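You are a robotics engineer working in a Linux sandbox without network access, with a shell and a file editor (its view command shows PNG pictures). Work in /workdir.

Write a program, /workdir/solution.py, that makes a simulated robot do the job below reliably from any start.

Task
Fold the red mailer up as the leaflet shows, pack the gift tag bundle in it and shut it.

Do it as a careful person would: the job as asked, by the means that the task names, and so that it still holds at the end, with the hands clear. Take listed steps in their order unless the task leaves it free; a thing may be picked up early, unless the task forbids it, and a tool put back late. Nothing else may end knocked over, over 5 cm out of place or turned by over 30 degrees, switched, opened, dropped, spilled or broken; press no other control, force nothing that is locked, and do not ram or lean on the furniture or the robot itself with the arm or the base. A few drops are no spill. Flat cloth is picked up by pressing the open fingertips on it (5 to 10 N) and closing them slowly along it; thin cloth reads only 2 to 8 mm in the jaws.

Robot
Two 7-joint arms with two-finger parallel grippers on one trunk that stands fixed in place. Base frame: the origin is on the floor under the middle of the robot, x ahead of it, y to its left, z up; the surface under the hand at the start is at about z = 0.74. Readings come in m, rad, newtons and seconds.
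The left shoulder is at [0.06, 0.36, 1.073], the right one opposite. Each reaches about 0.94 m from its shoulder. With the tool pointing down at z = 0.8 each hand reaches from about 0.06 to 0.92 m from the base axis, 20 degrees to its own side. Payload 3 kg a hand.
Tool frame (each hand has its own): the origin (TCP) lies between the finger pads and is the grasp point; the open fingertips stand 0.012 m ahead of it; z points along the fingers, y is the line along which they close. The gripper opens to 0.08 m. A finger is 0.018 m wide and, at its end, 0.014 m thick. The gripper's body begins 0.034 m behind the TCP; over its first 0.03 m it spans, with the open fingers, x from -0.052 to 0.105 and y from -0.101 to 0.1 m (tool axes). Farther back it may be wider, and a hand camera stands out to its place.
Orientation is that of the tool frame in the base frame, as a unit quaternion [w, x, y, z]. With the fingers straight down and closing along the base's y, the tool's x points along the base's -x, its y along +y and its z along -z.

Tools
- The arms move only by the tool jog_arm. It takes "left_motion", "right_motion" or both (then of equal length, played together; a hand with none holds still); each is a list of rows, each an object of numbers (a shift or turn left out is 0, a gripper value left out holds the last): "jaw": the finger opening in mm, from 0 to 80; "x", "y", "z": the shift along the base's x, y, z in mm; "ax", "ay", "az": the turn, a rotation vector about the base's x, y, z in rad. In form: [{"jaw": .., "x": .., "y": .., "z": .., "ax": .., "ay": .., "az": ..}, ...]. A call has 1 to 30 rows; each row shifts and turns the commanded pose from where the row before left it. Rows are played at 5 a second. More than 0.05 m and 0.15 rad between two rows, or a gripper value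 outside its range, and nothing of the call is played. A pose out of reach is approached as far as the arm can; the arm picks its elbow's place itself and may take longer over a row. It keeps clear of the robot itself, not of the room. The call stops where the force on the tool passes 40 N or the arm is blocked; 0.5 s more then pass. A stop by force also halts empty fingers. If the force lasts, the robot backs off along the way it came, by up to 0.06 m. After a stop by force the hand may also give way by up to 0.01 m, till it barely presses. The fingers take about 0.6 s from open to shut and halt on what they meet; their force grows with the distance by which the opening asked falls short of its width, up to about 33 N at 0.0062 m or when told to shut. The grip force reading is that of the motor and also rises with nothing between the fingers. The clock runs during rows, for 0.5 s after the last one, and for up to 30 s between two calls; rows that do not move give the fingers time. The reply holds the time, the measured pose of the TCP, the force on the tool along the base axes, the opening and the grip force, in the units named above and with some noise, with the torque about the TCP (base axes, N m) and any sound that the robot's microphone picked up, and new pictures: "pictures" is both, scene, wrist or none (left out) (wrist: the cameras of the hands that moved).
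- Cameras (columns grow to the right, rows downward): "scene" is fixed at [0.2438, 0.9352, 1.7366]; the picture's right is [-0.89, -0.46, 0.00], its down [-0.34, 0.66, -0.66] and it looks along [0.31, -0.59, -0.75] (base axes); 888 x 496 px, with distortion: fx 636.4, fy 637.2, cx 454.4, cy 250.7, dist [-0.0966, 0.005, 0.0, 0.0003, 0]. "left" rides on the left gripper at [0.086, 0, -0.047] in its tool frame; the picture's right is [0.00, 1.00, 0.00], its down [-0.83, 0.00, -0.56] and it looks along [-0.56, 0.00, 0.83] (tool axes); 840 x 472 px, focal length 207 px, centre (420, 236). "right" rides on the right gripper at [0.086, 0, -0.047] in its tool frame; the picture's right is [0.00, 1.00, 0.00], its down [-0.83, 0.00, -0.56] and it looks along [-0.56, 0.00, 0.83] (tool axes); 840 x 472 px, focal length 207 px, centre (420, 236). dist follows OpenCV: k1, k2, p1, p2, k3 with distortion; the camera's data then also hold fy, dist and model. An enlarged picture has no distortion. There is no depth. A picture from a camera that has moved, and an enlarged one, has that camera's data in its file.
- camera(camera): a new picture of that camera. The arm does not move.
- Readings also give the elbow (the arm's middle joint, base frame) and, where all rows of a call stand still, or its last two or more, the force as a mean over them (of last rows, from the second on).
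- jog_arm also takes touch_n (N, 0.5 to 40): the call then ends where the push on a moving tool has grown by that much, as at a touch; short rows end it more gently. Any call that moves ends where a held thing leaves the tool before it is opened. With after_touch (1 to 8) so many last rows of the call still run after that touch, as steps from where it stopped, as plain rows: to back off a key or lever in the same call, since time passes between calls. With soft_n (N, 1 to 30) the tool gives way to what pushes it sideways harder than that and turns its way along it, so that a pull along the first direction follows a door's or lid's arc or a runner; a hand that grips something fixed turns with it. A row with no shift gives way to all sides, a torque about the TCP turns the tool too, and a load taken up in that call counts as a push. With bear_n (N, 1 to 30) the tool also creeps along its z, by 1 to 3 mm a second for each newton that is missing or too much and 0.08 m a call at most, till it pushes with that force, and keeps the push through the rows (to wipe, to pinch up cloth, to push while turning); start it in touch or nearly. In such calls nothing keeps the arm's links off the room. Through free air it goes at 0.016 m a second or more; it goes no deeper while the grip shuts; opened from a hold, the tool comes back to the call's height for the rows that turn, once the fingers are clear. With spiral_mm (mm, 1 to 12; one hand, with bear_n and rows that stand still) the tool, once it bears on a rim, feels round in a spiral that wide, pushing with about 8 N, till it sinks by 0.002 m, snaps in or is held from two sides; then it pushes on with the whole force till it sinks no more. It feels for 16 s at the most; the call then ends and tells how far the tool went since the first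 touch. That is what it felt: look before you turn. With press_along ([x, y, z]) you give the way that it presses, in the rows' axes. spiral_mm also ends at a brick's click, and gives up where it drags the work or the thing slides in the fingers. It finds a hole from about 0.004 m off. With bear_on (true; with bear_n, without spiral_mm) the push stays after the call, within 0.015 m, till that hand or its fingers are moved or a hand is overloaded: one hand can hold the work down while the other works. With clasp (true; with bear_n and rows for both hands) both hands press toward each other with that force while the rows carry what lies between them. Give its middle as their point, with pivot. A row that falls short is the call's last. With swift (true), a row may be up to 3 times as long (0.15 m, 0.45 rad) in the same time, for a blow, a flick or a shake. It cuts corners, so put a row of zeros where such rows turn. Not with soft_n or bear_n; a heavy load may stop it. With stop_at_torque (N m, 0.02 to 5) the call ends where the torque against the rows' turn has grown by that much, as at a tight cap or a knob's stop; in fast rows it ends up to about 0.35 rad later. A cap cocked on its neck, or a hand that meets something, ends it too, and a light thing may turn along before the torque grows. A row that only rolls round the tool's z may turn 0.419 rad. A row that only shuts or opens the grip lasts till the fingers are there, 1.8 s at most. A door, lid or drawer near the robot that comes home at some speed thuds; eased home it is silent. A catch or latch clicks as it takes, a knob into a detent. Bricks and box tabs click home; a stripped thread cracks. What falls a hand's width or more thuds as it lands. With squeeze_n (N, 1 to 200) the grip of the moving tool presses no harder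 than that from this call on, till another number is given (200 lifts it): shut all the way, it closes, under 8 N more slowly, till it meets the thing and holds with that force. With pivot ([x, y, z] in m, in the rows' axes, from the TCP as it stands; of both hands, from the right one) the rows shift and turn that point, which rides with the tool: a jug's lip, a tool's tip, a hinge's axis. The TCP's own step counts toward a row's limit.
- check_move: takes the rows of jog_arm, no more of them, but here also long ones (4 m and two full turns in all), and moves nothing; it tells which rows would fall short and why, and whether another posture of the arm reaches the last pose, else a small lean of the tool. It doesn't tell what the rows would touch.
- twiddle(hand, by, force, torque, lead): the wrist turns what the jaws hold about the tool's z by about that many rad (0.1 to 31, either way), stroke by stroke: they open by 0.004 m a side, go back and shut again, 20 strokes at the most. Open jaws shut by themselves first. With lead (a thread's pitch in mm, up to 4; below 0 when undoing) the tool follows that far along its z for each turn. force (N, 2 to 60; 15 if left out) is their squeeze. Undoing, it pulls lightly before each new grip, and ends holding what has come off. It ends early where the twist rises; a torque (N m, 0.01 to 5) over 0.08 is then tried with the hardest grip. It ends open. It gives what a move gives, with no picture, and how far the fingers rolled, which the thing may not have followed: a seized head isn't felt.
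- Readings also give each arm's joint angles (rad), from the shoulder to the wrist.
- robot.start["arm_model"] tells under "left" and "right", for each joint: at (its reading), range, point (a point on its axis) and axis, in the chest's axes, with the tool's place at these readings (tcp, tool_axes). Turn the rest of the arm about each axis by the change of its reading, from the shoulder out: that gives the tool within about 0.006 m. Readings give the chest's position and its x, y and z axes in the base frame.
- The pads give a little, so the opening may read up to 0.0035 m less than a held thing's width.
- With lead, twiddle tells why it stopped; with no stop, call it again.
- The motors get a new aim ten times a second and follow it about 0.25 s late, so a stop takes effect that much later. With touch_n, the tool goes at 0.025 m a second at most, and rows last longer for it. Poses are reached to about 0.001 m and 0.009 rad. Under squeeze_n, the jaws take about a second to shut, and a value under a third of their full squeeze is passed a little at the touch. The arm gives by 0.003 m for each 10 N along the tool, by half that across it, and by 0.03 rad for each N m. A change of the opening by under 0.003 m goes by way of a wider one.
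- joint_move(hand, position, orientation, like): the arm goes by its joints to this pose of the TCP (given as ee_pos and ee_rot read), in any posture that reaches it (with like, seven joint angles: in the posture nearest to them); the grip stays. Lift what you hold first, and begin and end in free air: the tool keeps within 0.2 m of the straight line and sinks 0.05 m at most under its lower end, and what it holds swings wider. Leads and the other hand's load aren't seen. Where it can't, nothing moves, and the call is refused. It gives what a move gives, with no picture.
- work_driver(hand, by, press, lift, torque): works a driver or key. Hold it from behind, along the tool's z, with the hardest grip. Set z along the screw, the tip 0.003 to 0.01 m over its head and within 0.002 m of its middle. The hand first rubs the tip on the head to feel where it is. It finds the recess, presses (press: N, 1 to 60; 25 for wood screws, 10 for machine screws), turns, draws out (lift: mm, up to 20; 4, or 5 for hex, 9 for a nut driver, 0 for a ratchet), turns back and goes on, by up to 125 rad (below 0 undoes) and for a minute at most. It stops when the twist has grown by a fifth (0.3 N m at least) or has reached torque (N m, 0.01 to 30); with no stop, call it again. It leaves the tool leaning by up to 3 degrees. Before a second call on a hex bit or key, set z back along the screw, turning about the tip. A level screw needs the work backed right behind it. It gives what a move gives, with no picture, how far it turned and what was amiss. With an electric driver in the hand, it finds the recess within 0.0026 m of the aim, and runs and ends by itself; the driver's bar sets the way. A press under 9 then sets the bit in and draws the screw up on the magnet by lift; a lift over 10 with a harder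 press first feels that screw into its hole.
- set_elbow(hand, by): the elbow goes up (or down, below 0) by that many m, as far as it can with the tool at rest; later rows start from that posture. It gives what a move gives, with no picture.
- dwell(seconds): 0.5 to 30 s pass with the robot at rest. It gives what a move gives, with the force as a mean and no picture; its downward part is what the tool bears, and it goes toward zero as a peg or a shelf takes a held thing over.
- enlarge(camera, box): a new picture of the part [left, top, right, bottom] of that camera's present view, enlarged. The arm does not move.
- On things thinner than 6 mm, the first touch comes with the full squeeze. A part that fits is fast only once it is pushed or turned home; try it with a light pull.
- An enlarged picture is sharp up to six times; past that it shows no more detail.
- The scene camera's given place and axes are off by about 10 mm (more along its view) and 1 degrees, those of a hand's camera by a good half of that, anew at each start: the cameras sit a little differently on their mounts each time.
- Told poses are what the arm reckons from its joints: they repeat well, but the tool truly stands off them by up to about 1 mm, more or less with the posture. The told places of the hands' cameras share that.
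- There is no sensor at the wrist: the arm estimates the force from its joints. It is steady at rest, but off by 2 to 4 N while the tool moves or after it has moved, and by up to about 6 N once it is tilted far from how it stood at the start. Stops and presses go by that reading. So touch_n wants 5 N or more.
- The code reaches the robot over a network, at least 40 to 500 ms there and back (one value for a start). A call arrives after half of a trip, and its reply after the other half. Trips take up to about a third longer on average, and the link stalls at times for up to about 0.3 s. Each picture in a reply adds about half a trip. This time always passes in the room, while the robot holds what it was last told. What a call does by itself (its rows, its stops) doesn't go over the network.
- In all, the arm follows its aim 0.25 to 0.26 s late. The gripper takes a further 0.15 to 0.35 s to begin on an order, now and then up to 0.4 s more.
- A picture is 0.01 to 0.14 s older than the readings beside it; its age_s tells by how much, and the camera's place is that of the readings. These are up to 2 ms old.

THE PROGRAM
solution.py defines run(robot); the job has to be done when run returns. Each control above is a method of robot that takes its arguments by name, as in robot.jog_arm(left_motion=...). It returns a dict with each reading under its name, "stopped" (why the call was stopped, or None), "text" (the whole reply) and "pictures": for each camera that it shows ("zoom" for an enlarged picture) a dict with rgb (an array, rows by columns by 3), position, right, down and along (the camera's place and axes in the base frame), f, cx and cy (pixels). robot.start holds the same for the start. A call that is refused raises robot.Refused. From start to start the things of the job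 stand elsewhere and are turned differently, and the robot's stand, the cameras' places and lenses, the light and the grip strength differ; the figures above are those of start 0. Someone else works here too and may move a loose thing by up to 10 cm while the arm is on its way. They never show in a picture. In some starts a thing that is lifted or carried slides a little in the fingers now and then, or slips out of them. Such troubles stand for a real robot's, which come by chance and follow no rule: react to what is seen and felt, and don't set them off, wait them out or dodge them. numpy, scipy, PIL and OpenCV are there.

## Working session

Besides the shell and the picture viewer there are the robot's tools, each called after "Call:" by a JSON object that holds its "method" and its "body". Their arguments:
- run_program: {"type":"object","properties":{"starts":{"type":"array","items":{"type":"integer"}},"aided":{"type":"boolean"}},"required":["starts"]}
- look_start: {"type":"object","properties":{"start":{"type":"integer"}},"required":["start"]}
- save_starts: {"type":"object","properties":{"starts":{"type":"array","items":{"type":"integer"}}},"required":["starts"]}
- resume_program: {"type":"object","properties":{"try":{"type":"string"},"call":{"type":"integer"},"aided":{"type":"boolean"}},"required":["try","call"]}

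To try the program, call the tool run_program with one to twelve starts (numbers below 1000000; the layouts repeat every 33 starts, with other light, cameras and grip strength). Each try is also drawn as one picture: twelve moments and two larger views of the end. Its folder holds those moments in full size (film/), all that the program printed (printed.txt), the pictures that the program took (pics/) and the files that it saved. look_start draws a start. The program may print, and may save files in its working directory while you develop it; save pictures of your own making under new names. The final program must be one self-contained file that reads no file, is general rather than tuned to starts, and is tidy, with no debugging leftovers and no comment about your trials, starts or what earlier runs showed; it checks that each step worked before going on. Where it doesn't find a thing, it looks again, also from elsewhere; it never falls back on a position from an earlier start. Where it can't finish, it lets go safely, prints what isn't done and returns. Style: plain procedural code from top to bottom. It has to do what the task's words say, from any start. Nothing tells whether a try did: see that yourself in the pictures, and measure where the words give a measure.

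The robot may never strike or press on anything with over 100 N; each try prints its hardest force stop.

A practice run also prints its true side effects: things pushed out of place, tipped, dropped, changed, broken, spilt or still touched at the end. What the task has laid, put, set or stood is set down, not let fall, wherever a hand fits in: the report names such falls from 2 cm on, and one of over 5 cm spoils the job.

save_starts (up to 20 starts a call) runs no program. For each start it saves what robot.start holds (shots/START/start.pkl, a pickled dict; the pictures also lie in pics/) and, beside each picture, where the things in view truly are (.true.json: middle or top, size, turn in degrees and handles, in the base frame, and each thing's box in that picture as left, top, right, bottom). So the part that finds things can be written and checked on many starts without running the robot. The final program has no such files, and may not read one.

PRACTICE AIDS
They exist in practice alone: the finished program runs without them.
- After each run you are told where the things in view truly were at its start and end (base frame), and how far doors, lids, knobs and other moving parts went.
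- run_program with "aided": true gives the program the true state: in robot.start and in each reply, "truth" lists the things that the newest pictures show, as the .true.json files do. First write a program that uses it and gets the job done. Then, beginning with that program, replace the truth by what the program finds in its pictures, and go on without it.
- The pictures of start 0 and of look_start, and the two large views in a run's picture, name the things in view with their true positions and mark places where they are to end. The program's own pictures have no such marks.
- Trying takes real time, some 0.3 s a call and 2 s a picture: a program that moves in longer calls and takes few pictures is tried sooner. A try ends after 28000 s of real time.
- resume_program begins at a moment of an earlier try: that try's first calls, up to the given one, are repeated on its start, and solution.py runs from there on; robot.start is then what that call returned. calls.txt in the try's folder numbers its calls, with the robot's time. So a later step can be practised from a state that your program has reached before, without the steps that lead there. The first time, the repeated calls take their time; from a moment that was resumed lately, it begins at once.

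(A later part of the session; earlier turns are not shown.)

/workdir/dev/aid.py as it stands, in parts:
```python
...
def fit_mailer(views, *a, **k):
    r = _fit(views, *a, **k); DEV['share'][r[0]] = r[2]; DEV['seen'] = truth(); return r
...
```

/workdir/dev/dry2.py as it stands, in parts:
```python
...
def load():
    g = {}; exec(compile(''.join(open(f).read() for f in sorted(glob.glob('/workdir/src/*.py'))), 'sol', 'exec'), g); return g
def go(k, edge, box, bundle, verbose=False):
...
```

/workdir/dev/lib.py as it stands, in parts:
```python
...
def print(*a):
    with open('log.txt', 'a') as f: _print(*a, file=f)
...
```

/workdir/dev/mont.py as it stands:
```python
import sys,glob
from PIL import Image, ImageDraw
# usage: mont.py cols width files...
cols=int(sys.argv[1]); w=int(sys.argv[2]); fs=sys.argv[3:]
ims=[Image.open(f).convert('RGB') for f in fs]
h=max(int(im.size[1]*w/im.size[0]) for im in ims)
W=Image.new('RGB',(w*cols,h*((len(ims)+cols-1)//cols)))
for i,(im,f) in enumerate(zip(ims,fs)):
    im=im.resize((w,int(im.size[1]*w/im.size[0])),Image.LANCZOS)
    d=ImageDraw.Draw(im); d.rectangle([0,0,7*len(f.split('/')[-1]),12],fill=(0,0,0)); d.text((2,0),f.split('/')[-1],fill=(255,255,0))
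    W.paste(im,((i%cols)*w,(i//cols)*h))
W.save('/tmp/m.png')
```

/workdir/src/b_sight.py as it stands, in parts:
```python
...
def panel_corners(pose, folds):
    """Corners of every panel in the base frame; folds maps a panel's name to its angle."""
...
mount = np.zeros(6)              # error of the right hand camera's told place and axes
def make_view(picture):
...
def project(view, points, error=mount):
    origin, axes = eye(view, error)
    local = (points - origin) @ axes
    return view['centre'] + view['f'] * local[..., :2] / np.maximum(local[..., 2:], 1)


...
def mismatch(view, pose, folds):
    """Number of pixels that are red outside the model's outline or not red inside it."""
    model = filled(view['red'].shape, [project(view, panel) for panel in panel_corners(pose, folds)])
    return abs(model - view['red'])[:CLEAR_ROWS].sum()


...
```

```bash
cd /workdir && cat > dev/off.py <<'EOF'
import json, glob, pickle, numpy as np, cv2, sys
from PIL import Image
g={}; exec(''.join(open(f).read() for f in sorted(glob.glob('/workdir/src/*.py'))),g); globals().update(g)
np.set_printoptions(precision=1,suppress=True,linewidth=200)
def pic(path):
    j=json.load(open(path.replace('.png','.json'))); j['rgb']=np.array(Image.open(path).convert('RGB')); return j
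def state(run,call):
    st=pickle.load(open('/workdir/runs/%s/state_%d.pkl'%(run,call),'rb')); mount[:]=st['mount']; return st
def draw(p,view,pose,folds,out,z=3):
    im=p['rgb'][:,:,::-1].copy(); polys=[project(view,c) for c in panel_corners(pose,folds)]; a=np.vstack(polys)
    x0,y0=np.maximum(a.min(0)-25,0).astype(int); x1,y1=(a.max(0)+25).astype(int)
    im=cv2.resize(im[y0:y1,x0:x1],None,fx=z,fy=z,interpolation=cv2.INTER_CUBIC)
    for q in polys: cv2.polylines(im,[np.round(((q-[x0,y0]+.5)*z-.5)*8).astype(np.int32)],True,(0,255,0),1,cv2.LINE_AA,3)
    cv2.imwrite(out,im)
EOF
cat runs/054_start3/pics/345_right.json | head -c 400; cat > /tmp/t.py <<'EOF'
import sys; sys.path.insert(0,'/workdir/dev'); from off import *
st=state('054_start3',296); m=st['mailer']; p=pic('runs/054_start3/pics/345_right.png'); v=make_view(p)
draw(p,v,m['pose'],m['folds'],'/tmp/a.png',5)
for lid in (92,88,85,82,75):
    f={**m['folds'],'lid':lid,'flap':90,'back':90}; r=fit_mailer([v],m['pose'],f,[]); print(lid,np.array(r[0]),r[2],mismatch(v,*r[:2]))
    if lid==92: draw(p,v,*r[:2],'/tmp/b.png',5)
EOF
python /tmp/t.py; python dev/mont.py 2 600 /tmp/a.png /tmp/b.png
```

```text
{"position": [0.4985, 0.0161, 1.0406], "right": [0.0039, 1.0, 0.0017], "down": [0.8273, -0.0042, 0.5618], "along": [0.5618, -0.0008, -0.8273], "f": 206.8, "cx": 420.0, "cy": 236.0, "age_s": 0.032}92 [611.8  14.6  -0.5] 0.9613259668508287 1351.0
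88 [611.8  14.4  -0.5] 0.9684684684684685 1359.0
85 [611.8  14.7  -0.5] 0.9288702928870293 1357.0
82 [611.9  15.   -0.6] 0.9508196721311475 1415.0
75 [611.8  15.3  -0.6] 0.8611111111111112 1665.0
```

View /tmp/m.png

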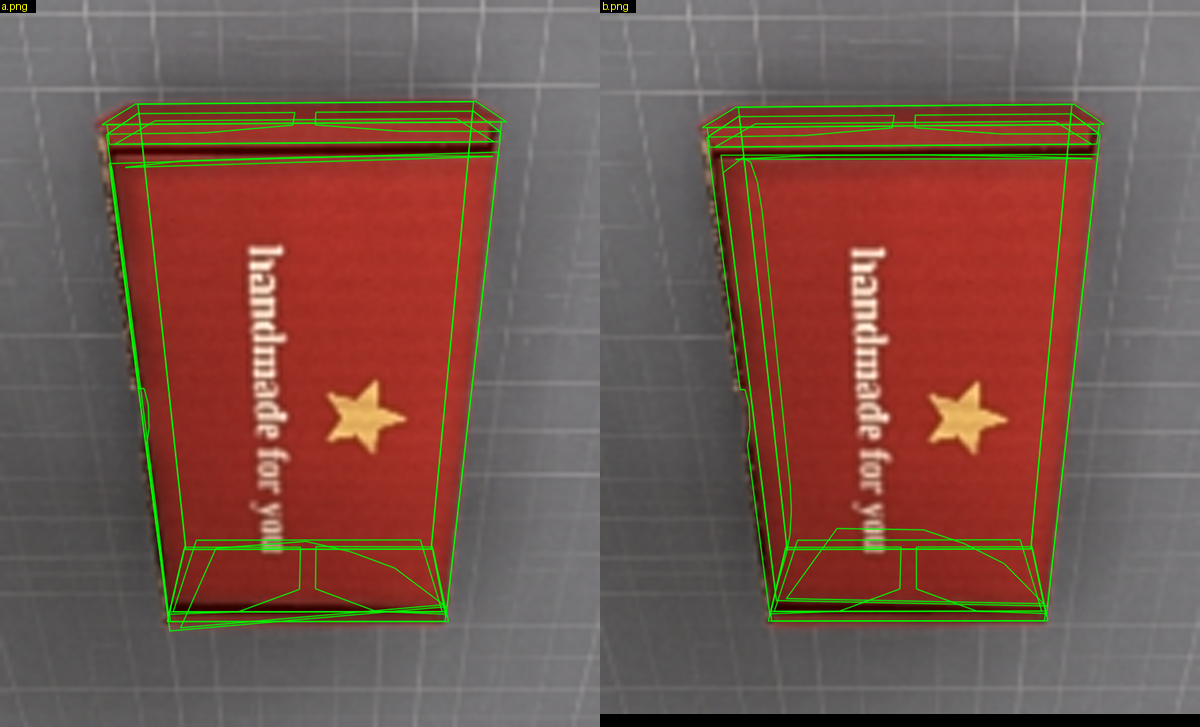

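```bash
cd /workdir; wc -l src/*; cat src/a_core.py
```

```text
  190 src/a_core.py
  222 src/b_sight.py
  353 src/c_steps.py
  183 src/d_job.py
  948 total
"""Fold a roll-end mailer, pack the gift tag bundle in it and shut it.

Lengths are in mm and angles in degrees; heights count from the mat.  A pose on the mat is
(x, y, yaw).  Mailer axes: u runs along the front wall, v from the front wall to the lid.
"""
import itertools
import re

import cv2
import numpy as np
from scipy.optimize import least_squares
from scipy.spatial.transform import Rotation

MAT = 740.0                      # height of the mat in the base frame
HANDS = ('left', 'right')
SHOULDER = {'left': np.array([60, 360]), 'right': np.array([60, -360])}
REACH = 765                      # from a shoulder, along the mat, with the fingers straight down
NOSE = (-9, 0, 12)               # fingertip edge away from the hand camera (tool frame)
HEEL = (9, 0, 12)                # fingertip edge on the camera's side
TIP = (0, 0, 12)
TCP = (0, 0, 0)

aim = {}                         # commanded (position, rotation) of each hand
now = {}                         # newest readings
heard = []                       # sounds picked up since the list was last cleared


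class Unfinished(Exception):
    """The job cannot go on; the text says what is not done."""


class Blocked(Exception):
    """A move or a grip did not go as planned; the step has to be looked at again."""


# ---------------------------------------------------------------- moving

def turn(axis, degrees):
    return Rotation.from_euler(axis, degrees, degrees=True).as_matrix()


def wrap(degrees):
    return (degrees + 180) % 360 - 180


def place(pose, point):
    """A point given in the axes of a pose on the mat, in the base frame."""
    return np.array([pose[0], pose[1], MAT]) + turn('z', pose[2]) @ np.array(point, float)


def way(pose, point, az, lean=0, spot=TIP, jaw=None):
    """Waypoint that puts a spot of the tool on a point.

    The fingers point down with the camera toward az; lean tips the wrist toward the camera.
    """
    rot = turn('z', pose[2] + az) @ turn('y', lean) @ np.diag([1.0, -1, -1])
    return place(pose, point) - rot @ np.array(spot, float), rot, jaw


def measured(hand):
    w, x, y, z = now[hand + '_ee_rot']
    return np.array(now[hand + '_ee_pos']) * 1000, Rotation.from_quat([x, y, z, w]).as_matrix()


def note(reply):
    now.update(reply)
    for sounds in re.findall(r'^heard:(.*)', reply['text'], re.MULTILINE):
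        heard.extend(sound.strip() for sound in sounds.split(','))


def turn_between(start, end):
    return Rotation.from_matrix(end[1] @ start[1].T).as_rotvec()


def row_between(start, end):
    row = dict(zip(('x', 'y', 'z', 'ax', 'ay', 'az'), map(float, [*(end[0] - start[0]), *turn_between(start, end)])))
    return row if end[2] is None else dict(row, jaw=float(end[2]))


def move(robot, ways, step=45, spin=0.14, tries=3, **options):
    """Run one or both hands through their waypoints, by at most step mm and spin rad a row.

    A stop that has not pushed the hands off their course was only a knock, and the move goes on.
    """
    stations = {hand: [aim[hand]] for hand in ways}
    for goals in zip(*ways.values()):
        legs = [(path, path[-1], goal) for path, goal in zip(stations.values(), goals)]
        size = max(max(np.linalg.norm(end[0] - start[0]) / step, np.linalg.norm(turn_between(start, end)) / spin) for _, start, end in legs)
        for share in np.linspace(0, 1, int(size - 1e-6) + 2)[1:]:
            for path, start, end in legs:
                path.append((start[0] + share * (end[0] - start[0]),
                             Rotation.from_rotvec(share * turn_between(start, end)).as_matrix() @ start[1], end[2]))
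    for first in range(0, min(map(len, stations.values())) - 1, 30):
        parts = {hand: path[first:first + 31] for hand, path in stations.items()}
        note(robot.jog_arm(**{hand + '_motion': list(map(row_between, part, part[1:])) for hand, part in parts.items()}, **options))
        if now['stopped']:
            row = re.search(r'row (\d+)', now['stopped'])
            rest = {hand: path[first + (int(row[1]) if row else 1):] for hand, path in stations.items()}
            rest = {hand: rest.get(hand) or [shifted(hand, 0)] * min(map(len, rest.values())) for hand in HANDS}
            aim.update({hand: measured(hand) for hand in HANDS})
            on_course = step <= 12 and not options and all(np.linalg.norm(aim[hand][0] - rest[hand][0][0]) < step + 14 for hand in HANDS)
            if not tries or not (on_course or 'left the tool' in now['stopped']):
                raise Blocked
            return move(robot, rest, step / 2, spin, tries - 1)
    aim.update({hand: path[-1][:2] for hand, path in stations.items()})
    if any(np.linalg.norm((measured(hand)[0] - aim[hand][0]) * (1, 1, 0.4)) > 15 for hand in ways):
        raise Blocked


def shifted(hand, shift, jaw=None):
    return aim[hand][0] + shift, aim[hand][1], jaw


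def raised(hand, height):
    """The hand's present pose, lifted until the TCP is at least that high."""
    return shifted(hand, [0, 0, max(0.0, MAT + height - aim[hand][0][2])])


def bear_down(hand, depth, touch=None):
    """Waypoint that pushes on from a touch by depth, about 2 N for each mm, without skidding outward."""
    position, rot = (touch or aim[hand])[:2]
    inward = SHOULDER[hand] - position[:2]
    return position + depth * np.array([*(0.3 * inward / np.linalg.norm(inward)), -1]), rot, None


def swing(hand, goal):
    """Waypoints to a goal that turn the hand through the side its last joint can reach."""
    middle = 100 if hand == 'left' else -100
    start = aim[hand]
    headings = [middle + wrap(np.degrees(np.arctan2(-rot[0, 1], rot[1, 1])) + 180 - middle) for rot in (start[1], goal[1])]
    tilts = [Rotation.from_matrix(turn('z', -az) @ rot) for az, rot in zip(headings, (start[1], goal[1]))]
    bend = (tilts[1] * tilts[0].inv()).as_rotvec()
    return [(start[0] + t * (goal[0] - start[0]),
             turn('z', headings[0] + t * (headings[1] - headings[0])) @ (Rotation.from_rotvec(t * bend) * tilts[0]).as_matrix(),
             goal[2]) for t in (1 / 3, 2 / 3, 1)]


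def travel(robot, goals, height=225):
    """Up, across and turned, to above a waypoint for each hand."""
    if any(aim[hand][0][2] < MAT + height - 1 for hand in goals):
        move(robot, {hand: [shifted(hand, [0, 0, 4]), shifted(hand, [0, 0, 12]), raised(hand, height)] for hand in goals})
    aim.update({hand: measured(hand) for hand in goals if np.linalg.norm(measured(hand)[0] - aim[hand][0]) > 1.5})
    move(robot, {hand: swing(hand, (np.array([*goal[0][:2], max(goal[0][2], MAT + height)]), goal[1], goal[2]))
                 for hand, goal in goals.items()})


def park(robot, *hands):
    """Take the hands up and aside, open."""
    goals = {hand: way((500, 400 if hand == 'left' else -320, 0), (0, 0, 220), 135 if hand == 'left' else -135, jaw=80) for hand in hands}
    goals = {hand: goal for hand, goal in goals.items() if np.linalg.norm(goal[0] - aim[hand][0]) > 5}
    if goals:
        travel(robot, goals)


def let_go(robot, hand):
    move(robot, {hand: [shifted(hand, 0, 25)] * 3 + [shifted(hand, [0, 0, 40], 40)]})


def back_out(robot):
    """After a blocked move: open what may hold something, and draw the hands back the way their fingers point."""
    aim.update({hand: measured(hand) for hand in HANDS})
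    for hand in sorted(HANDS, key=lambda hand: -now[hand + '_width']):
        try:
            if now[hand + '_width'] > 0.0007:
                move(robot, {hand: [shifted(hand, 0, 70)] * 4}, squeeze_n=200)
            move(robot, {hand: [shifted(hand, -50 * aim[hand][1][:, 2])]}, step=10)
        except Blocked:
            aim[hand] = measured(hand)


def attempt(robot, step, *details):
    """Do one step and take the hands aside; False if it was blocked."""
    try:
        step(robot, *details)
        park(robot, *HANDS)
        return True
    except Blocked:
        back_out(robot)
        park(robot, *HANDS)
        return False


def until(done, count, fault):
    """Rounds of a loop that repeats a step, count times at most, until it has worked."""
    for _ in range(count):
        if done():
            return
        yield
    if not done():
        raise Unfinished(fault)
```

```bash
cd /workdir; cat src/b_sight.py
```

```text
# ---------------------------------------------------------------- the mailer's shape

def both_sides(half):
    return half + [(-u, v) for u, v in reversed(half)]


def cut_pattern():
    """Panels of the blank: name, parent, crease (axis, place) and flat outline."""
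    panels = [
        ('base', None, None, both_sides([(85.85, -53.5), (85.85, 53.5)])),
        ('front', 'base', ('v', -53.5), both_sides([(0, -93), (7, -96), (10, -103), (83.35, -103), (83.35, -53.5)])),
        ('back', 'base', ('v', 53.5), both_sides([(83.35, 53.5), (83.35, 103.5)])),
        ('lid', 'back', ('v', 103.5), both_sides([(78.5, 103.5), (78.5, 208)])),
        ('flap', 'lid', ('v', 208), both_sides([(74, 208), (74, 234), (71.3, 244.5), (64, 251.8), (54, 254.5)]))]
    for side in (1, -1):
        ear = [(83.35, 55.5), (133.5, 55.5), (133.5, 86), (110, 100.5), (83.35, 102)]
        for name, parent, crease, outline in (
                ('front ear', 'front', 83.35, [(u, -v) for u, v in ear]),
                ('back ear', 'back', 83.35, ear),
                ('wing', 'lid', 77.45, [(77.45, 105), (100, 119), (112, 135), (120.5, 152), (120.5, 189), (77.45, 204)]),
                ('outer', 'base', 85.85, [(85.85, -54.3), (135.75, -54.3), (135.75, 54.3), (85.85, 54.3)]),
                ('ridge', ('outer', side), 135.75, [(135.75, -53), (140.55, -53), (140.55, 53), (135.75, 53)]),
                ('inner', ('ridge', side), 140.55, [(140.55, -51.5), (190.5, -48.5), (190.5, 48.5), (140.55, 51.5)])):
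            panels.append(((name, side), parent, ('u', side * crease), [(side * u, v) for u, v in outline]))
    return panels


PANELS = cut_pattern()


def panel_corners(pose, folds):
    """Corners of every panel in the base frame; folds maps a panel's name to its angle."""
    frames = {None: (turn('z', pose[2]), place(pose, (0, 0, 1.2)))}
    corners = []
    for name, parent, crease, outline in PANELS:
        rot, origin = frames[parent]
        if folds.get(name):
            axis, at = crease
            point = np.array([at, 0, 0] if axis == 'u' else [0, at, 0])
            bend = turn('y', -np.sign(at) * folds[name]) if axis == 'u' else turn('x', np.sign(at) * folds[name])
            rot, origin = rot @ bend, origin + rot @ (point - bend @ point)
        frames[name] = rot, origin
        corners.append(origin + np.array(outline) @ rot[:, :2].T)
    return corners


# ---------------------------------------------------------------- seeing

CLEAR_ROWS = 280                 # the hand hides the picture below this row
GRID = np.meshgrid(np.arange(250, 1100, 2.0), np.arange(-650, 750, 2.0), indexing='ij')
mount = np.zeros(6)              # error of the right hand camera's told place and axes


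def make_view(picture):
    rgb = cv2.GaussianBlur(picture['rgb'].astype(np.float32), (0, 0), 0.7)
    red, green, blue = np.moveaxis(rgb + 6, 2, 0)
    return dict(origin=np.array(picture['position']) * 1000, f=picture['f'], centre=np.array([picture['cx'], picture['cy']]) - 0.5,
                axes=np.column_stack([picture['right'], picture['down'], picture['along']]),
                light=np.log(red + green + blue), yellow=np.log(green / blue), tint=red - green,
                red=((red > 1.6 * green) & (red > 1.5 * blue) & (green < 1.35 * blue)).astype(np.float32))


def eye(view, error=mount):
    return view['origin'] + view['axes'] @ error[:3], view['axes'] @ Rotation.from_rotvec(error[3:], degrees=True).as_matrix()


def project(view, points, error=mount):
    origin, axes = eye(view, error)
    local = (points - origin) @ axes
    return view['centre'] + view['f'] * local[..., :2] / np.maximum(local[..., 2:], 1)


def sample(image, pixels):
    """Values at pixel positions; NaN outside the clear part of the picture."""
    pixels = np.clip(pixels, -9, 2000).astype(np.float32)
    return cv2.remap(image[:CLEAR_ROWS], pixels[..., 0], pixels[..., 1], cv2.INTER_LINEAR, borderValue=np.nan)


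def from_above(view, layer, height=0):
    """A layer of the view laid out on GRID at a height."""
    return sample(view[layer], project(view, np.stack([*GRID, np.full_like(GRID[0], MAT + height)], -1)))


def filled(shape, polygons):
    mask = np.zeros(shape, np.uint8)
    for polygon in polygons:
        cv2.fillPoly(mask, [np.round(np.clip(polygon, -3000, 3000) * 8).astype(np.int32)], 1, shift=3)
    return mask.astype(np.float32)


def search_mailer(view, folds, about, yaws):
    """Rough pose at which the mailer's outline covers the red best."""
    red = np.nan_to_num(2 * from_above(view, 'red')[::2, ::2] - 1)
    red = cv2.copyMakeBorder(red, 80, 80, 80, 80, cv2.BORDER_CONSTANT, value=0)
    origin = eye(view)[0]
    found = []
    for yaw in yaws:
        cast = [origin + (corners - origin) * (origin[2] - MAT) / (origin[2] - corners[:, 2:]) for corners in panel_corners((*about, yaw), folds)]
        inside = filled((161, 161), [(corners[:, 1::-1] - about[::-1]) / 4 + 80 for corners in cast])
        score = cv2.matchTemplate(red, 1.5 * inside - 0.5 * cv2.dilate(inside, np.ones((9, 9))), cv2.TM_CCORR)
        row, column = np.unravel_index(score.argmax(), score.shape)
        found.append((score.max(), GRID[0][2 * row, 0], GRID[1][0, 2 * column], yaw))
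    return max(found)[1:]


def rim_weights():
    """Matrices that turn the stacked corners into points on the edges and into their directions."""
    points, ways, first = [], [], 0
    total = sum(len(panel[3]) for panel in PANELS)
    for *_, outline in PANELS:
        ends = np.eye(total)[first:first + len(outline)]
        for i in range(len(outline)):
            count = int(np.hypot(*np.subtract(outline[i], outline[i - 1])) // 6)
            points += [ends[i - 1] + (k + 0.5) / count * (ends[i] - ends[i - 1]) for k in range(count)]
            ways += [(ends[i] - ends[i - 1]) / 100] * count
        first += len(outline)
    return np.array(points), np.array(ways)


RIM, RIM_WAYS = rim_weights()


def match_outline(view, corners, error, reach):
    """For the rim points on the model's outline: their normals and where the red ends along them."""
    stacked = np.vstack(corners)
    pixels = project(view, RIM @ stacked, error)
    along = project(view, (RIM + RIM_WAYS) @ stacked, error) - pixels
    normal = along[:, ::-1] * [1, -1] / (np.linalg.norm(along, axis=1, keepdims=True) + 1e-9)
    model = filled(view['red'].shape, [project(view, panel, error) for panel in corners])
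    sides = sample(model, pixels[:, None] + np.array([-5, -2.5, 2.5, 5])[:, None] * normal[:, None])
    outward = (sides[:, 1] > 0.9) & (sides[:, 2:].sum(1) < 0.1)
    inward = (sides[:, 2] > 0.9) & (sides[:, :2].sum(1) < 0.1)
    index = np.flatnonzero(outward | inward)
    if not len(index):
        return index, np.zeros((0, 2)), np.zeros((0, 2)), 0
    normal = normal[index] * np.where(outward[index], 1, -1)[:, None]
    steps = np.arange(-reach - 2, reach + 2.1, 0.5)
    line = pixels[index, None] + steps[:, None] * normal[:, None]
    red, tint = sample(view['red'], line), sample(view['tint'], line)
    drop = np.nan_to_num((tint[:, 2:-6] - tint[:, 6:-2]) * (red[:, :-8] > 0.5) * (red[:, 8:] < 0.5))
    best = (drop / (1 + (steps[4:-4] / reach) ** 2)).argmax(1)
    near = np.clip(drop - 0.6 * drop[np.arange(len(best)), best, None], 0, None) * (abs(np.arange(drop.shape[1]) - best[:, None]) <= 3)
    good = near.sum(1) > 0
    offset = near[good] @ steps[4:-4] / near[good].sum(1)
    return index[good], normal[good], pixels[index[good]] + offset[:, None] * normal[good], len(index)


def fit_mailer(views, pose, folds, loose=(), calibrate=False):
    """Refine the pose, the loose folds and, if asked, the camera's mount on the outline in the views.

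    Returns the pose, the folds and the share of the outline that was found where the model has it.
    """
    start = np.array([*pose, *(folds[name] for name in loose), *(mount if calibrate else ())], float)
    slack = np.array([50, 50, 20] + [8] * len(loose) + [4, 4, 4, 0.5, 0.5, 0.5] * calibrate)

    def unpack(values):
        return panel_corners(values[:3], {**folds, **dict(zip(loose, values[3:]))}), values[-6:] if calibrate else mount

    def misses(values):
        corners, error = unpack(values)
        points = RIM @ np.vstack(corners)
        return np.concatenate([((project(view, points[index], error) - seen) * normal).sum(1)
                               for view, (index, normal, seen, _) in zip(views, matches)] + [(values - start) / slack])
    values = start
    for reach in (20, 14, 9, 6, 4, 3):
        matches = [match_outline(view, *unpack(values), reach) for view in views]
        values = least_squares(misses, values, loss='cauchy', f_scale=reach / 5, x_scale=slack, max_nfev=8).x
    if calibrate:
        mount[:] = values[-6:]
    share = (abs(misses(values)[:-len(start)]) < 1.5).sum() / max(40, sum(match[3] for match in matches))
    return (values[0], values[1], wrap(values[2])), {**folds, **dict(zip(loose, values[3:]))}, share


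def steps_across(view, axis, within):
    """Rise in brightness along x (axis 0) or y (axis 1) that runs straight across a part of GRID."""
    light = np.where(within & (from_above(view, 'red') == 0), from_above(view, 'light'), np.nan)
    rise = np.ma.masked_invalid(np.roll(light, -2, axis) - np.roll(light, 2, axis))
    return np.where(rise.count(1 - axis) > 40, np.ma.median(rise, 1 - axis).filled(0), 0)


def find_table_edge(view):
    """The table's front edge: the long straight step from the dark floor up to its top."""
    rise = steps_across(view, 0, (GRID[0] < eye(view)[0][0] + 30) & (abs(GRID[1] - 50) < 400))
    peak = rise.argmax()
    weight = np.clip(rise - rise[peak] / 2, 0, None) * (abs(np.arange(len(rise)) - peak) < 5)
    return float(weight @ GRID[0][:, 0] / weight.sum()) if rise[peak] > 0.2 else None


def mismatch(view, pose, folds):
    """Number of pixels that are red outside the model's outline or not red inside it."""
    model = filled(view['red'].shape, [project(view, panel) for panel in panel_corners(pose, folds)])
    return abs(model - view['red'])[:CLEAR_ROWS].sum()


def find_bundle(view, edge, about, radius):
    """Pose of the bundle near a place: a tan block of its size with nothing like it round it."""
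    yellow = from_above(view, 'yellow')
    on_mat = (GRID[0] > edge + 30) & (GRID[0] < edge + 420) & (abs(GRID[1]) < 450) & (from_above(view, 'red') == 0)
    if not on_mat.any():
        return None
    plain = np.percentile(yellow[on_mat], 35)
    tan = np.minimum(*(np.nan_to_num((from_above(view, 'yellow', height) - plain) * (1 - from_above(view, 'red', height)))
                       for height in (0, 22)))
    tan = np.clip(tan / 0.4, 0, 1).astype(np.float32)
    allowed = (np.hypot(GRID[0] - about[0], GRID[1] - about[1]) < radius) & (GRID[0] > edge) & (GRID[0] < edge + 450)
    found = []
    for yaw in range(-90, 90, 10):
        inner, outer = (filled((71, 71), [cv2.boxPoints(((35, 35), (length, length - 16), 90 - yaw))]) for length in (39, 58))
        ring = outer - cv2.dilate(inner, np.ones((7, 7)))
        score = cv2.filter2D(tan, -1, inner / inner.sum() - 1.5 * ring / ring.sum()) * allowed
        found.append((score.max(), GRID[0].flat[score.argmax()], GRID[1].flat[score.argmax()], yaw))
    score, *pose = max(found)
    if score < 0.4:
        return None
    points = np.column_stack([axis[cv2.blur(tan, (2, 2)) * tan > 0.4] for axis in GRID])
    points = points[(abs((points - pose[:2]) @ turn('z', pose[2])[:2, :2]) < (48, 33)).all(1)]
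    centre, (length, width), yaw = cv2.minAreaRect(points.astype(np.float32))
    if length < width:
        length, width, yaw = width, length, yaw + 90
    return np.array([*centre, wrap(2 * yaw) / 2] if abs(length - 80) < 12 and abs(width - 48) < 10 else pose)
```

```bash
cd /workdir; cat src/c_steps.py
```

```text
# ---------------------------------------------------------------- shifting the mailer

def apart(pose, other):
    """How far the mailer's rim has to go from one pose to another."""
    return np.hypot(pose[0] - other[0], pose[1] - other[1]) + 2.8 * abs(wrap(pose[2] - other[2]))


def cage(pose, corner, leans, gap, heights=(0, 0)):
    """Waypoints that put the shut fingertips in opposite corners between an ear and a side wall."""
    ways = {}
    for hand, side, lean, height in zip(HANDS, (1, -1), leans, heights):
        sole = np.array([(x, y) for x in (0, 0 if lean else 18) for y in (-13.5, 13.5)]) @ turn('z', pose[2])[:2, :2]
        outward = side * np.array(corner)
        point = outward * (np.array([133.5, 51.5]) + gap - (outward * sole).min(0))
        ways[hand] = way(pose, (*point, height), 180 - pose[2], lean, HEEL, 0)
    return ways


def cage_in_reach(pose, corner, leans):
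    tips = [point[0][:2] for point in cage(pose, corner, leans, 6).values()]
    across = (tips[0][1] - tips[1][1]) / np.linalg.norm(tips[0] - tips[1])
    return across > 0.26 and all(np.linalg.norm(tip - SHOULDER[hand]) < REACH + 3.2 * lean and (not lean or tip[0] > 650)
                                 for hand, tip, lean in zip(HANDS, tips, leans))


def plan_stroke(box, goal, edge):
    """The corners, leans and course of the stroke that brings the blank nearest to a goal."""
    need = wrap(goal[2] - box[2])
    middle = (np.clip(610, edge + 110, edge + 155), goal[1])
    courses = [[box, (*middle, box[2] + twist / 2), (*middle, box[2] + twist), (*goal[:2], box[2] + twist)][:3 + (twist == need)]
               for twist in (need, 0.75 * need, 0.5 * need, 0.25 * need, 0)]
    if abs(need) < 12:
        courses.append([box, (*goal[:2], box[2] + need)])
    strokes = []
    for course, corner, leans in itertools.product(courses, itertools.product((1, -1), repeat=2), ((0, 0), (24, 0), (0, 24))):
        poses = [box] + [pose for start, end in zip(course, course[1:]) for pose in np.linspace(start, end, int(apart(start, end) // 30) + 2)[1:]]
        poses = list(itertools.takewhile(lambda pose: cage_in_reach(pose, corner, leans), poses))
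        if len(poses) > 1:
            left = apart(poses[-1], (*middle, goal[2])) + apart(poses[-1], goal) + 5 * abs(wrap(poses[-1][2] - goal[2]))
            strokes.append((left + max(leans) + len(poses), corner, leans, poses))
    if not strokes:
        raise Unfinished('the blank lies out of reach')
    return min(strokes, key=lambda stroke: stroke[0])[1:]


def slide_blank(robot, corner, leans, poses, edge):
    """Slide the flat blank through poses, caged between two fingertips that skim the mat."""
    box = poses[0]

    def go(pose, gap, *levels, step):
        stations = [cage(pose, corner, leans, gap, level * np.ones(2)) for level in levels]
        move(robot, {hand: [station[hand] for station in stations] for hand in HANDS}, step=step)
        return np.array([(measured(hand)[0] + measured(hand)[1] @ HEEL)[2] - MAT for hand in HANDS])
    start = cage(box, corner, leans, 12)
    travel(robot, start, 150)
    go(box, 12, 30, 6, step=45)
    floor = go(box, 12, -1.5, step=1.2)
    if max(floor) > 1.5:
        raise Blocked
    floor = np.where([start[hand][0][0] < edge + 15 for hand in HANDS], 0.1, floor)
    level = floor + 1.5
    for pose, gap in [(box, gap) for gap in (12, 9, 5)] + [(pose, 1.5) for pose in poses]:
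        height = go(pose, gap, level, step=6) - floor
        level = level + 0.7 - height + 0.3 * (height < 0.15)
    go(poses[-1], 6, 6, step=6)


def pinch_front_wall(robot, hand, box, u, az, lean=0, height=37):
    def at(z, jaw, v=-54):
        return way(box, (u, v, z), az, lean, TCP, jaw)
    travel(robot, {hand: at(0, 50, -75)})
    move(robot, {hand: [at(120, 50, -70), at(90, 50, -62), at(height, 50, -60), at(height, 25), at(height, 12)]}, step=25)
    move(robot, {hand: [at(height, 0)]})
    if now[hand + '_grip_force'] < 10 or not 0.0007 < now[hand + '_width'] < 0.004:
        raise Blocked


def release_front_wall(robot, hand):
    """Open an upright pinch; a wall that clings to a pad resists a dip, and is stripped off by a deeper one."""
    move(robot, {hand: [shifted(hand, 0, 20)] + [shifted(hand, 0, 30)] * 2 + [shifted(hand, [0, 0, -6])] * 2})
    for _ in range(3):
        if now[hand + '_wrist_force'][2] < 8:
            break
        move(robot, {hand: [shifted(hand, [0, 0, -4], jaw) for jaw in (30, 8, 8, 8, 30, 30, 30)]})


def carry(robot, box, goal, edge):
    """Slide the mailer to a goal by its front wall, turning it where it has room."""
    twist = wrap(goal[2] - box[2])
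    x = min(max(edge + 135, goal[0]), 680)
    course = [box, (x, goal[1], box[2] + 0.1 * twist), (x, goal[1], box[2] + 0.85 * twist)] if abs(twist) > 20 else [box]
    course.append((*goal[:2], box[2] + twist))
    poses = [pose for start, end in zip(course, course[1:]) for pose in np.linspace(start, end, int(apart(start, end) // 50) + 2)[1:]]
    pinch_front_wall(robot, 'right', box, -45, 0, 0, 35)
    move(robot, {'right': [way(pose, (-45, -54, 36), 0, spot=TCP) for pose in poses] + [way(poses[-1], (-45, -54, 35), 0, spot=TCP)]}, step=20)
    release_front_wall(robot, 'right')


# ---------------------------------------------------------------- folding

def press(robot, hand, box, point, az, depth):
    """Set the open fingertips on the mailer's floor and push on."""
    def at(z):
        return way(box, (*point, z), az, 24, HEEL, 80)
    travel(robot, {hand: at(0)}, 150)
    move(robot, {hand: [at(40), at(10)]})
    move(robot, {hand: [at(4), at(1), bear_down(hand, depth, at(1))]}, step=3)


def raise_front_wall(robot, box):
    """The wall overhangs the table: hook it from below and bend it well past upright."""
    def at(v, z, lean=18):
        return way(box, (30, v, z), -90, lean, NOSE, 0)

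    def on(angle, radius=38):
        return at(-53.5 - radius * np.cos(np.radians(angle)), 0.8 + radius * np.sin(np.radians(angle)), 18 + max(0, angle - 60) / 15)
    press(robot, 'left', box, (-25, 20), 90, 7)
    travel(robot, {'right': at(-118, 0)}, 100)
    move(robot, {'right': [at(-118, -24), at(-106, -24)]}, step=25)
    move(robot, {'right': [at(-101, -24), at(-96, -8), at(-91, 8), at(-86, 19), *map(on, (55, 70, 90, 115, 140))]}, step=6)
    move(robot, {'right': [on(150), on(156)] + [on(162)] * 15}, step=3)
    move(robot, {'right': [on(140), on(120), on(100, 39), on(80, 41), at(-85, 45), at(-110, 70)]}, step=12)


def raise_back_wall(robot, box):
    """The lid overhangs the table: plough under it, climb down to the wall and bend that."""
    def at(v, z, lean, az=90):
        return way(box, (-42, v, z), az - 10 * np.clip((v - 100) / 130, 0, 1), lean, NOSE, 0)

    def on(angle, radius, lean, az=90, hinge=53.5):
        return at(hinge + radius * np.cos(np.radians(angle)), 0.8 + radius * np.sin(np.radians(angle)), lean, az)

    def fence(v, z):
        return way(box, (0, v, z), -90, 24, HEEL)
    press(robot, 'right', box, (0, -16), -90, 10)
    travel(robot, {'left': at(272, 0, 45)}, 100)
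    move(robot, {'left': [at(272, 20, 45), at(272, -8, 45), at(258, -8, 45)]}, step=25)
    move(robot, {'left': [at(250, -8, 45), at(246, 4, 45), at(244, 25, 45)]}, step=4)
    move(robot, {'left': [*(on(angle, 191 - angle / 12, 45) for angle in range(15, 66, 10)), on(75, 185, 48, 100), on(80, 184, 50, 110),
                          on(78, 115, 50, 110), at(84, 100, 32), at(88, 46, 32),
                          on(65, 47, 39), on(80, 47, 38), on(100, 46, 37), on(124, 45, 36)]}, step=12)
    move(robot, {'right': [shifted('right', [0, 0, 5]), fence(-22, 15), fence(-44, 44)]}, step=10)
    move(robot, {'left': [on(138, 44, 31, hinge=50)]}, step=6)
    move(robot, {'right': [fence(-50, 60), fence(-102, 60), fence(-102, 8), fence(-82, 6)]}, step=20)
    move(robot, {'left': [on(150, 44, 26, hinge=49)] + [on(158, 44, 26, hinge=49)] * 20}, step=3)
    move(robot, {'left': [on(140, 44, 30, hinge=49), on(120, 45, 33, hinge=49), on(100, 45, 36, hinge=49), on(80, 46, 38, hinge=49),
                          at(95, 48, 38), at(140, 60, 38)]}, step=12)
    move(robot, {'right': [fence(-110, 12)]})


def mirrored(box, side, point, az, lean, spot=TIP, jaw=None):
    """Waypoint for the mailer's right side (1) or, mirrored, for its left side (-1)."""
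    return way(box, (side * point[0], *point[1:]), az if side > 0 else 180 - az, lean, (spot[0], side * spot[1], spot[2]), jaw)


def hands_for(side):
    """The hand that works on a side of the mailer, and the one that holds."""
    return ('right', 'left') if side > 0 else ('left', 'right')


def fold_ears(robot, box, side):
    """Push the front and the back ear of a side in over the floor, well past square."""
    hand, holder = hands_for(side)

    def front(u, v):
        return mirrored(box, side, (u, v, 30), 0, 30, (-9, -40, 12), 80)

    def back(u, v, az, lean=30, z=26):
        return mirrored(box, side, (u, v, z), az, lean, (0, 47, 12), 80)
    pinch_front_wall(robot, holder, box, -59 * side, 90 + 90 * side, 33)
    travel(robot, {hand: front(112, -95)})
    move(robot, {hand: [front(112, -95)]})
    move(robot, {hand: [front(112, -62), front(108, -42), front(95, -30), front(80, -22), front(64, -25), front(54, -33), front(50, -41)]}, step=10)
    move(robot, {hand: [front(54, -30), front(66, -20), front(95, -20), front(140, -20),
                        back(165, 30, -45), back(165, 92, -45), back(120, 92, -45)]}, step=30)
    move(robot, {hand: [back(122, 70, -45), back(121, 50, -55), back(112, 32, -65), back(97, 21, -72, 26), back(80, 18, -76, 24),
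                        back(63, 24, -78, 22), back(57, 29, -78, 22)]}, step=10)
    move(robot, {hand: [back(63, 22, -78, 22), back(80, 17, -76, 24), back(110, 17, -70, 26), back(150, 5, -60, 28), back(160, 0, -60, 28, 70)]}, step=20)
    let_go(robot, holder)


def rock_mailer(robot, box, side):
    """Tip the mailer over a side crease and back, which leaves that side flap standing off the mat."""
    holder = hands_for(side)[1]
    grip, crease = aim[holder], place(box, (85.85 * side, 0, 0.8))

    def rocked(angle):
        rot = turn('z', box[2]) @ turn('y', side * angle) @ turn('z', -box[2])
        return crease + rot @ (grip[0] - crease) - [0, 0, angle / 12], rot @ grip[1], None
    move(robot, {holder: [rocked(angle) for angle in (7, 15, 25, 35, 45, 55, 62, 62, 62, 62, 45, 30, 15, 2)]}, step=20)
    move(robot, {holder: [(*grip, 12)] * 5})
    move(robot, {holder: [(*grip, 0)] * 2})


def right_back_wall(robot, box, side):
    """Draw the lid forward: a back wall that leans away lifts its ear into the side wall's fold."""
    hand = hands_for(side)[0]

    def at(v, z):
        return mirrored(box, side, (55, v, z), 0, 40, jaw=80)
    travel(robot, {hand: at(108, 225)})
    move(robot, {hand: [at(108, 172)]})
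    move(robot, {hand: [at(-5, 172)] * 4 + [at(65, 172), at(65, 230)]}, step=12)


def roll_side_wall(robot, box, side):
    """Swing the side flap up, then over the ears and down inside."""
    hand = hands_for(side)[0]

    def at(u, z, az=0, lean=30, jaw=0):
        return mirrored(box, side, (u, -12, z), az, lean, (0, jaw / 2 + 7, 12), jaw)
    travel(robot, {hand: at(260, 18)}, 120)
    move(robot, {hand: [at(225, 18), at(195, 18)]}, step=30)
    move(robot, {hand: [at(178, 20), at(168, 38), at(154, 56), at(137, 71), at(118, 79, -15, 30, 20), at(97, 80, -25, 30, 46), at(81, 77, -35, 28, 46),
                        at(66, 70, -55, 22, 46), at(55, 61, -75, 14, 46), at(50, 54, -90, 5, 46), at(48, 42, -90, 5, 46), at(48, 34, -90, 5, 46)]}, step=8)
    for jaw, z in ((35, 32), (35, 24), (32, 17), (27, 12), (20, 13), (13, 14), (0, 15)):
        move(robot, {hand: [mirrored(box, side, (min(83.6, 88 - jaw / 2), -12, z), -90, 0, jaw=jaw)] * 2}, step=4)


def lock_side_wall(robot, box, side):
    """Press the ridge down with the palm, the wall between the pads, until both tabs click."""
    hand = hands_for(side)[0]

    def astride(z, jaw):
        return mirrored(box, side, (83.6, -12, z), -90, 0, jaw=jaw)
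    move(robot, {hand: [astride(15, 10)] * 3})
    move(robot, {hand: [astride(8, 10), bear_down(hand, 5, astride(8, 10))]}, step=3)
    for _ in range(6):
        if heard.count('click') >= 2 or now[hand + '_wrist_force'][2] > 30:
            break
        move(robot, {hand: [shifted(hand, 0, 0)] * 2}, squeeze_n=8)
        move(robot, {hand: [(*bear_down(hand, 3)[:2], 9)] * 2}, squeeze_n=200)
    move(robot, {hand: [astride(8, 60)] * 4 + [astride(100, 60)]})


def close_side(robot, box, side, flat, first):
    holder = hands_for(side)[1]
    pinch_front_wall(robot, holder, box, -59 * side, 90 + 90 * side, 33)
    if flat:
        rock_mailer(robot, box, side)
        box = (*place(box, (2 * side, 0, 0))[:2], box[2])
    move(robot, {holder: [bear_down(holder, 3)]}, step=4)
    if first:
        right_back_wall(robot, box, side)
    roll_side_wall(robot, box, side)
    move(robot, {holder: [bear_down(holder, -3)]})
    lock_side_wall(robot, box, side)
    let_go(robot, holder)


def fold_wing(robot, box, side):
    """Swing a lid wing round with one fingertip, then squeeze it flat so that it stays square."""
    hand, holder = hands_for(side)

    def at(u, v, z=102, jaw=80):
        return mirrored(box, side, (u, v, z), 0, 62, (0, jaw / 2, 12), jaw)

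    def on(angle):
        return at(80 + 29 * np.cos(np.radians(angle)), 57 - 29 * np.sin(np.radians(angle)))
    pinch_front_wall(robot, holder, box, -45 * side, 90 + 90 * side, 0, 35)
    travel(robot, {hand: at(165, 88, 170)})
    move(robot, {hand: [at(165, 88), at(110, 88)]}, step=25)
    move(robot, {hand: [on(angle) for angle in range(0, 141, 20)]}, step=7)
    for v, jaw in ((41, 50), (46, 28), (51, 13), (56, 0)):
        move(robot, {hand: [at(55, v, jaw=jaw)] * 3})
    move(robot, {hand: [at(55, 56, jaw=0)] * 5})
    doubled = now[hand + '_width'] > 0.003
    move(robot, {hand: [at(55, 42, jaw=30)] * 2 + [at(60, 20, jaw=70)] * 2})
    move(robot, {hand: [at(80, 2), at(115, 0), at(165, 0)]}, step=14)
    release_front_wall(robot, holder)
    if not doubled:
        raise Blocked


def shut_lid(robot, box):
    """Lower the lid, bend the tuck flap over the front wall, lift it in behind that and press."""
    def front(v, z, lean=30):
        return way(box, (0, v, z), -90, lean, NOSE, 80)

    def back(v, z, lean, spot=NOSE):
        return way(box, (0, v, z), 90, lean, spot, 80)

    def on(angle):
        return back(53.5 - 37 * np.cos(np.radians(angle)), 51.6 + 37 * np.sin(np.radians(angle)), 26 + angle / 4.5)

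    def hinge(lean, depth):
        return bear_down('left', depth, back(49, 52, lean, (6, 0, 12)))
    travel(robot, {'left': back(110, 0, 47), 'right': front(-135, 0, 40)})
    move(robot, {'left': [back(110, 88, 47), back(90, 88, 47), back(75, 88, 47)],
                 'right': [front(-135, 42, 40), front(-70, 42, 40), front(-56, 42, 40)]}, step=20)
    move(robot, {'left': [on(angle) for angle in (95, 80, 65, 50, 38)]}, step=5)
    move(robot, {'right': [front(-135, 42, 40), front(-135, 80)]})
    move(robot, {'left': [on(angle) for angle in (25, 12, 8)]}, step=4)
    move(robot, {'right': [front(-78, 90), front(-78, 58)]}, step=20)
    move(robot, {'left': [shifted('left', [0, 0, 12]), hinge(38, -12), hinge(38, 0)]}, step=10)
    move(robot, {'left': [hinge(38, 7)]}, step=3)
    move(robot, {'right': [front(-78, 48), front(-76, 38), front(-71, 31), front(-63, 30), front(-58, 40), front(-56, 51), front(-54, 62),
                           front(-51, 72), front(-47, 79)]}, step=4)
    move(robot, {'right': [front(-44, 77), front(-44, 77), front(-46, 66)]}, step=3)
    move(robot, {'left': [hinge(30, 10), hinge(21, 10)]}, step=3, spin=0.07)
    move(robot, {'right': [front(-48, 61), front(-56, 62), front(-66, 64)]}, step=4)
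    move(robot, {'left': [hinge(21, 0), hinge(24, -10), back(90, 110, 30)], 'right': [front(-66, 70), front(-66, 85), front(-66, 105)]}, step=15)
    press_lid(robot, box)


def press_lid(robot, box):
    def at(z):
        return way(box, (0, -42, z), -90, 20, HEEL, 80)
    travel(robot, {'right': at(0)}, 110)
    move(robot, {'right': [at(90), at(56)]}, step=5)
    move(robot, {'right': [at(50)] + [at(47)] * 10 + [at(60)]}, step=3)


# ---------------------------------------------------------------- the bundle

def draw_bundle_in(robot, bundle):
    """Draw a far bundle toward the shoulder with the fingertips on its top."""
    inward = SHOULDER['right'] - bundle[:2]
    pose = (*bundle[:2], np.degrees(np.arctan2(inward[1], inward[0])))

    def at(along, z):
        return way(pose, (along, 0, z), 0, 33, HEEL, 0)
    travel(robot, {'right': at(5, 0)}, 90)
    move(robot, {'right': [at(5, 32)]}, step=20)
    move(robot, {'right': [at(5, 21), at(6, 18)]}, step=3)
    move(robot, {'right': [at(np.linalg.norm(inward) - REACH + 50, 19)]}, step=6)


def over_bundle(bundle, z, jaw=None):
    return way(bundle, (0, 0, z), 180, 4, jaw=jaw)


def move_bundle(robot, bundle, edge, route, height, floor):
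    """Take the bundle across its width, carry it along a route at a height and set it down."""
    travel(robot, {'right': over_bundle(bundle, 0, 80)}, 120)
    seen = find_bundle(photograph(robot), edge, bundle, 40)
    if seen is None:
        raise Blocked
    seen[2] = bundle[2] + wrap(2 * (seen[2] - bundle[2])) / 2
    move(robot, {'right': [over_bundle(seen, 34)]}, step=25)
    move(robot, {'right': [over_bundle(seen, 9)]}, step=5, touch_n=12)
    move(robot, {'right': [over_bundle(seen, 9, 55)] * 2 + [over_bundle(seen, 9, 0)] * 2}, squeeze_n=20)
    for pose in route:
        if not 0.044 < now['right_width'] < 0.053:
            raise Blocked
        travel(robot, {'right': over_bundle(pose, 0)}, height)
    move(robot, {'right': [over_bundle(pose, floor + 20)]}, step=20)
    move(robot, {'right': [over_bundle(pose, floor + 8.5)]}, step=4, touch_n=12)
    move(robot, {'right': [shifted('right', [0, 0, 0], 66)] * 3}, squeeze_n=200)
    move(robot, {'right': [over_bundle(pose, 110)]})
    travel(robot, {'right': over_bundle(route[0], 0)}, 120)
```

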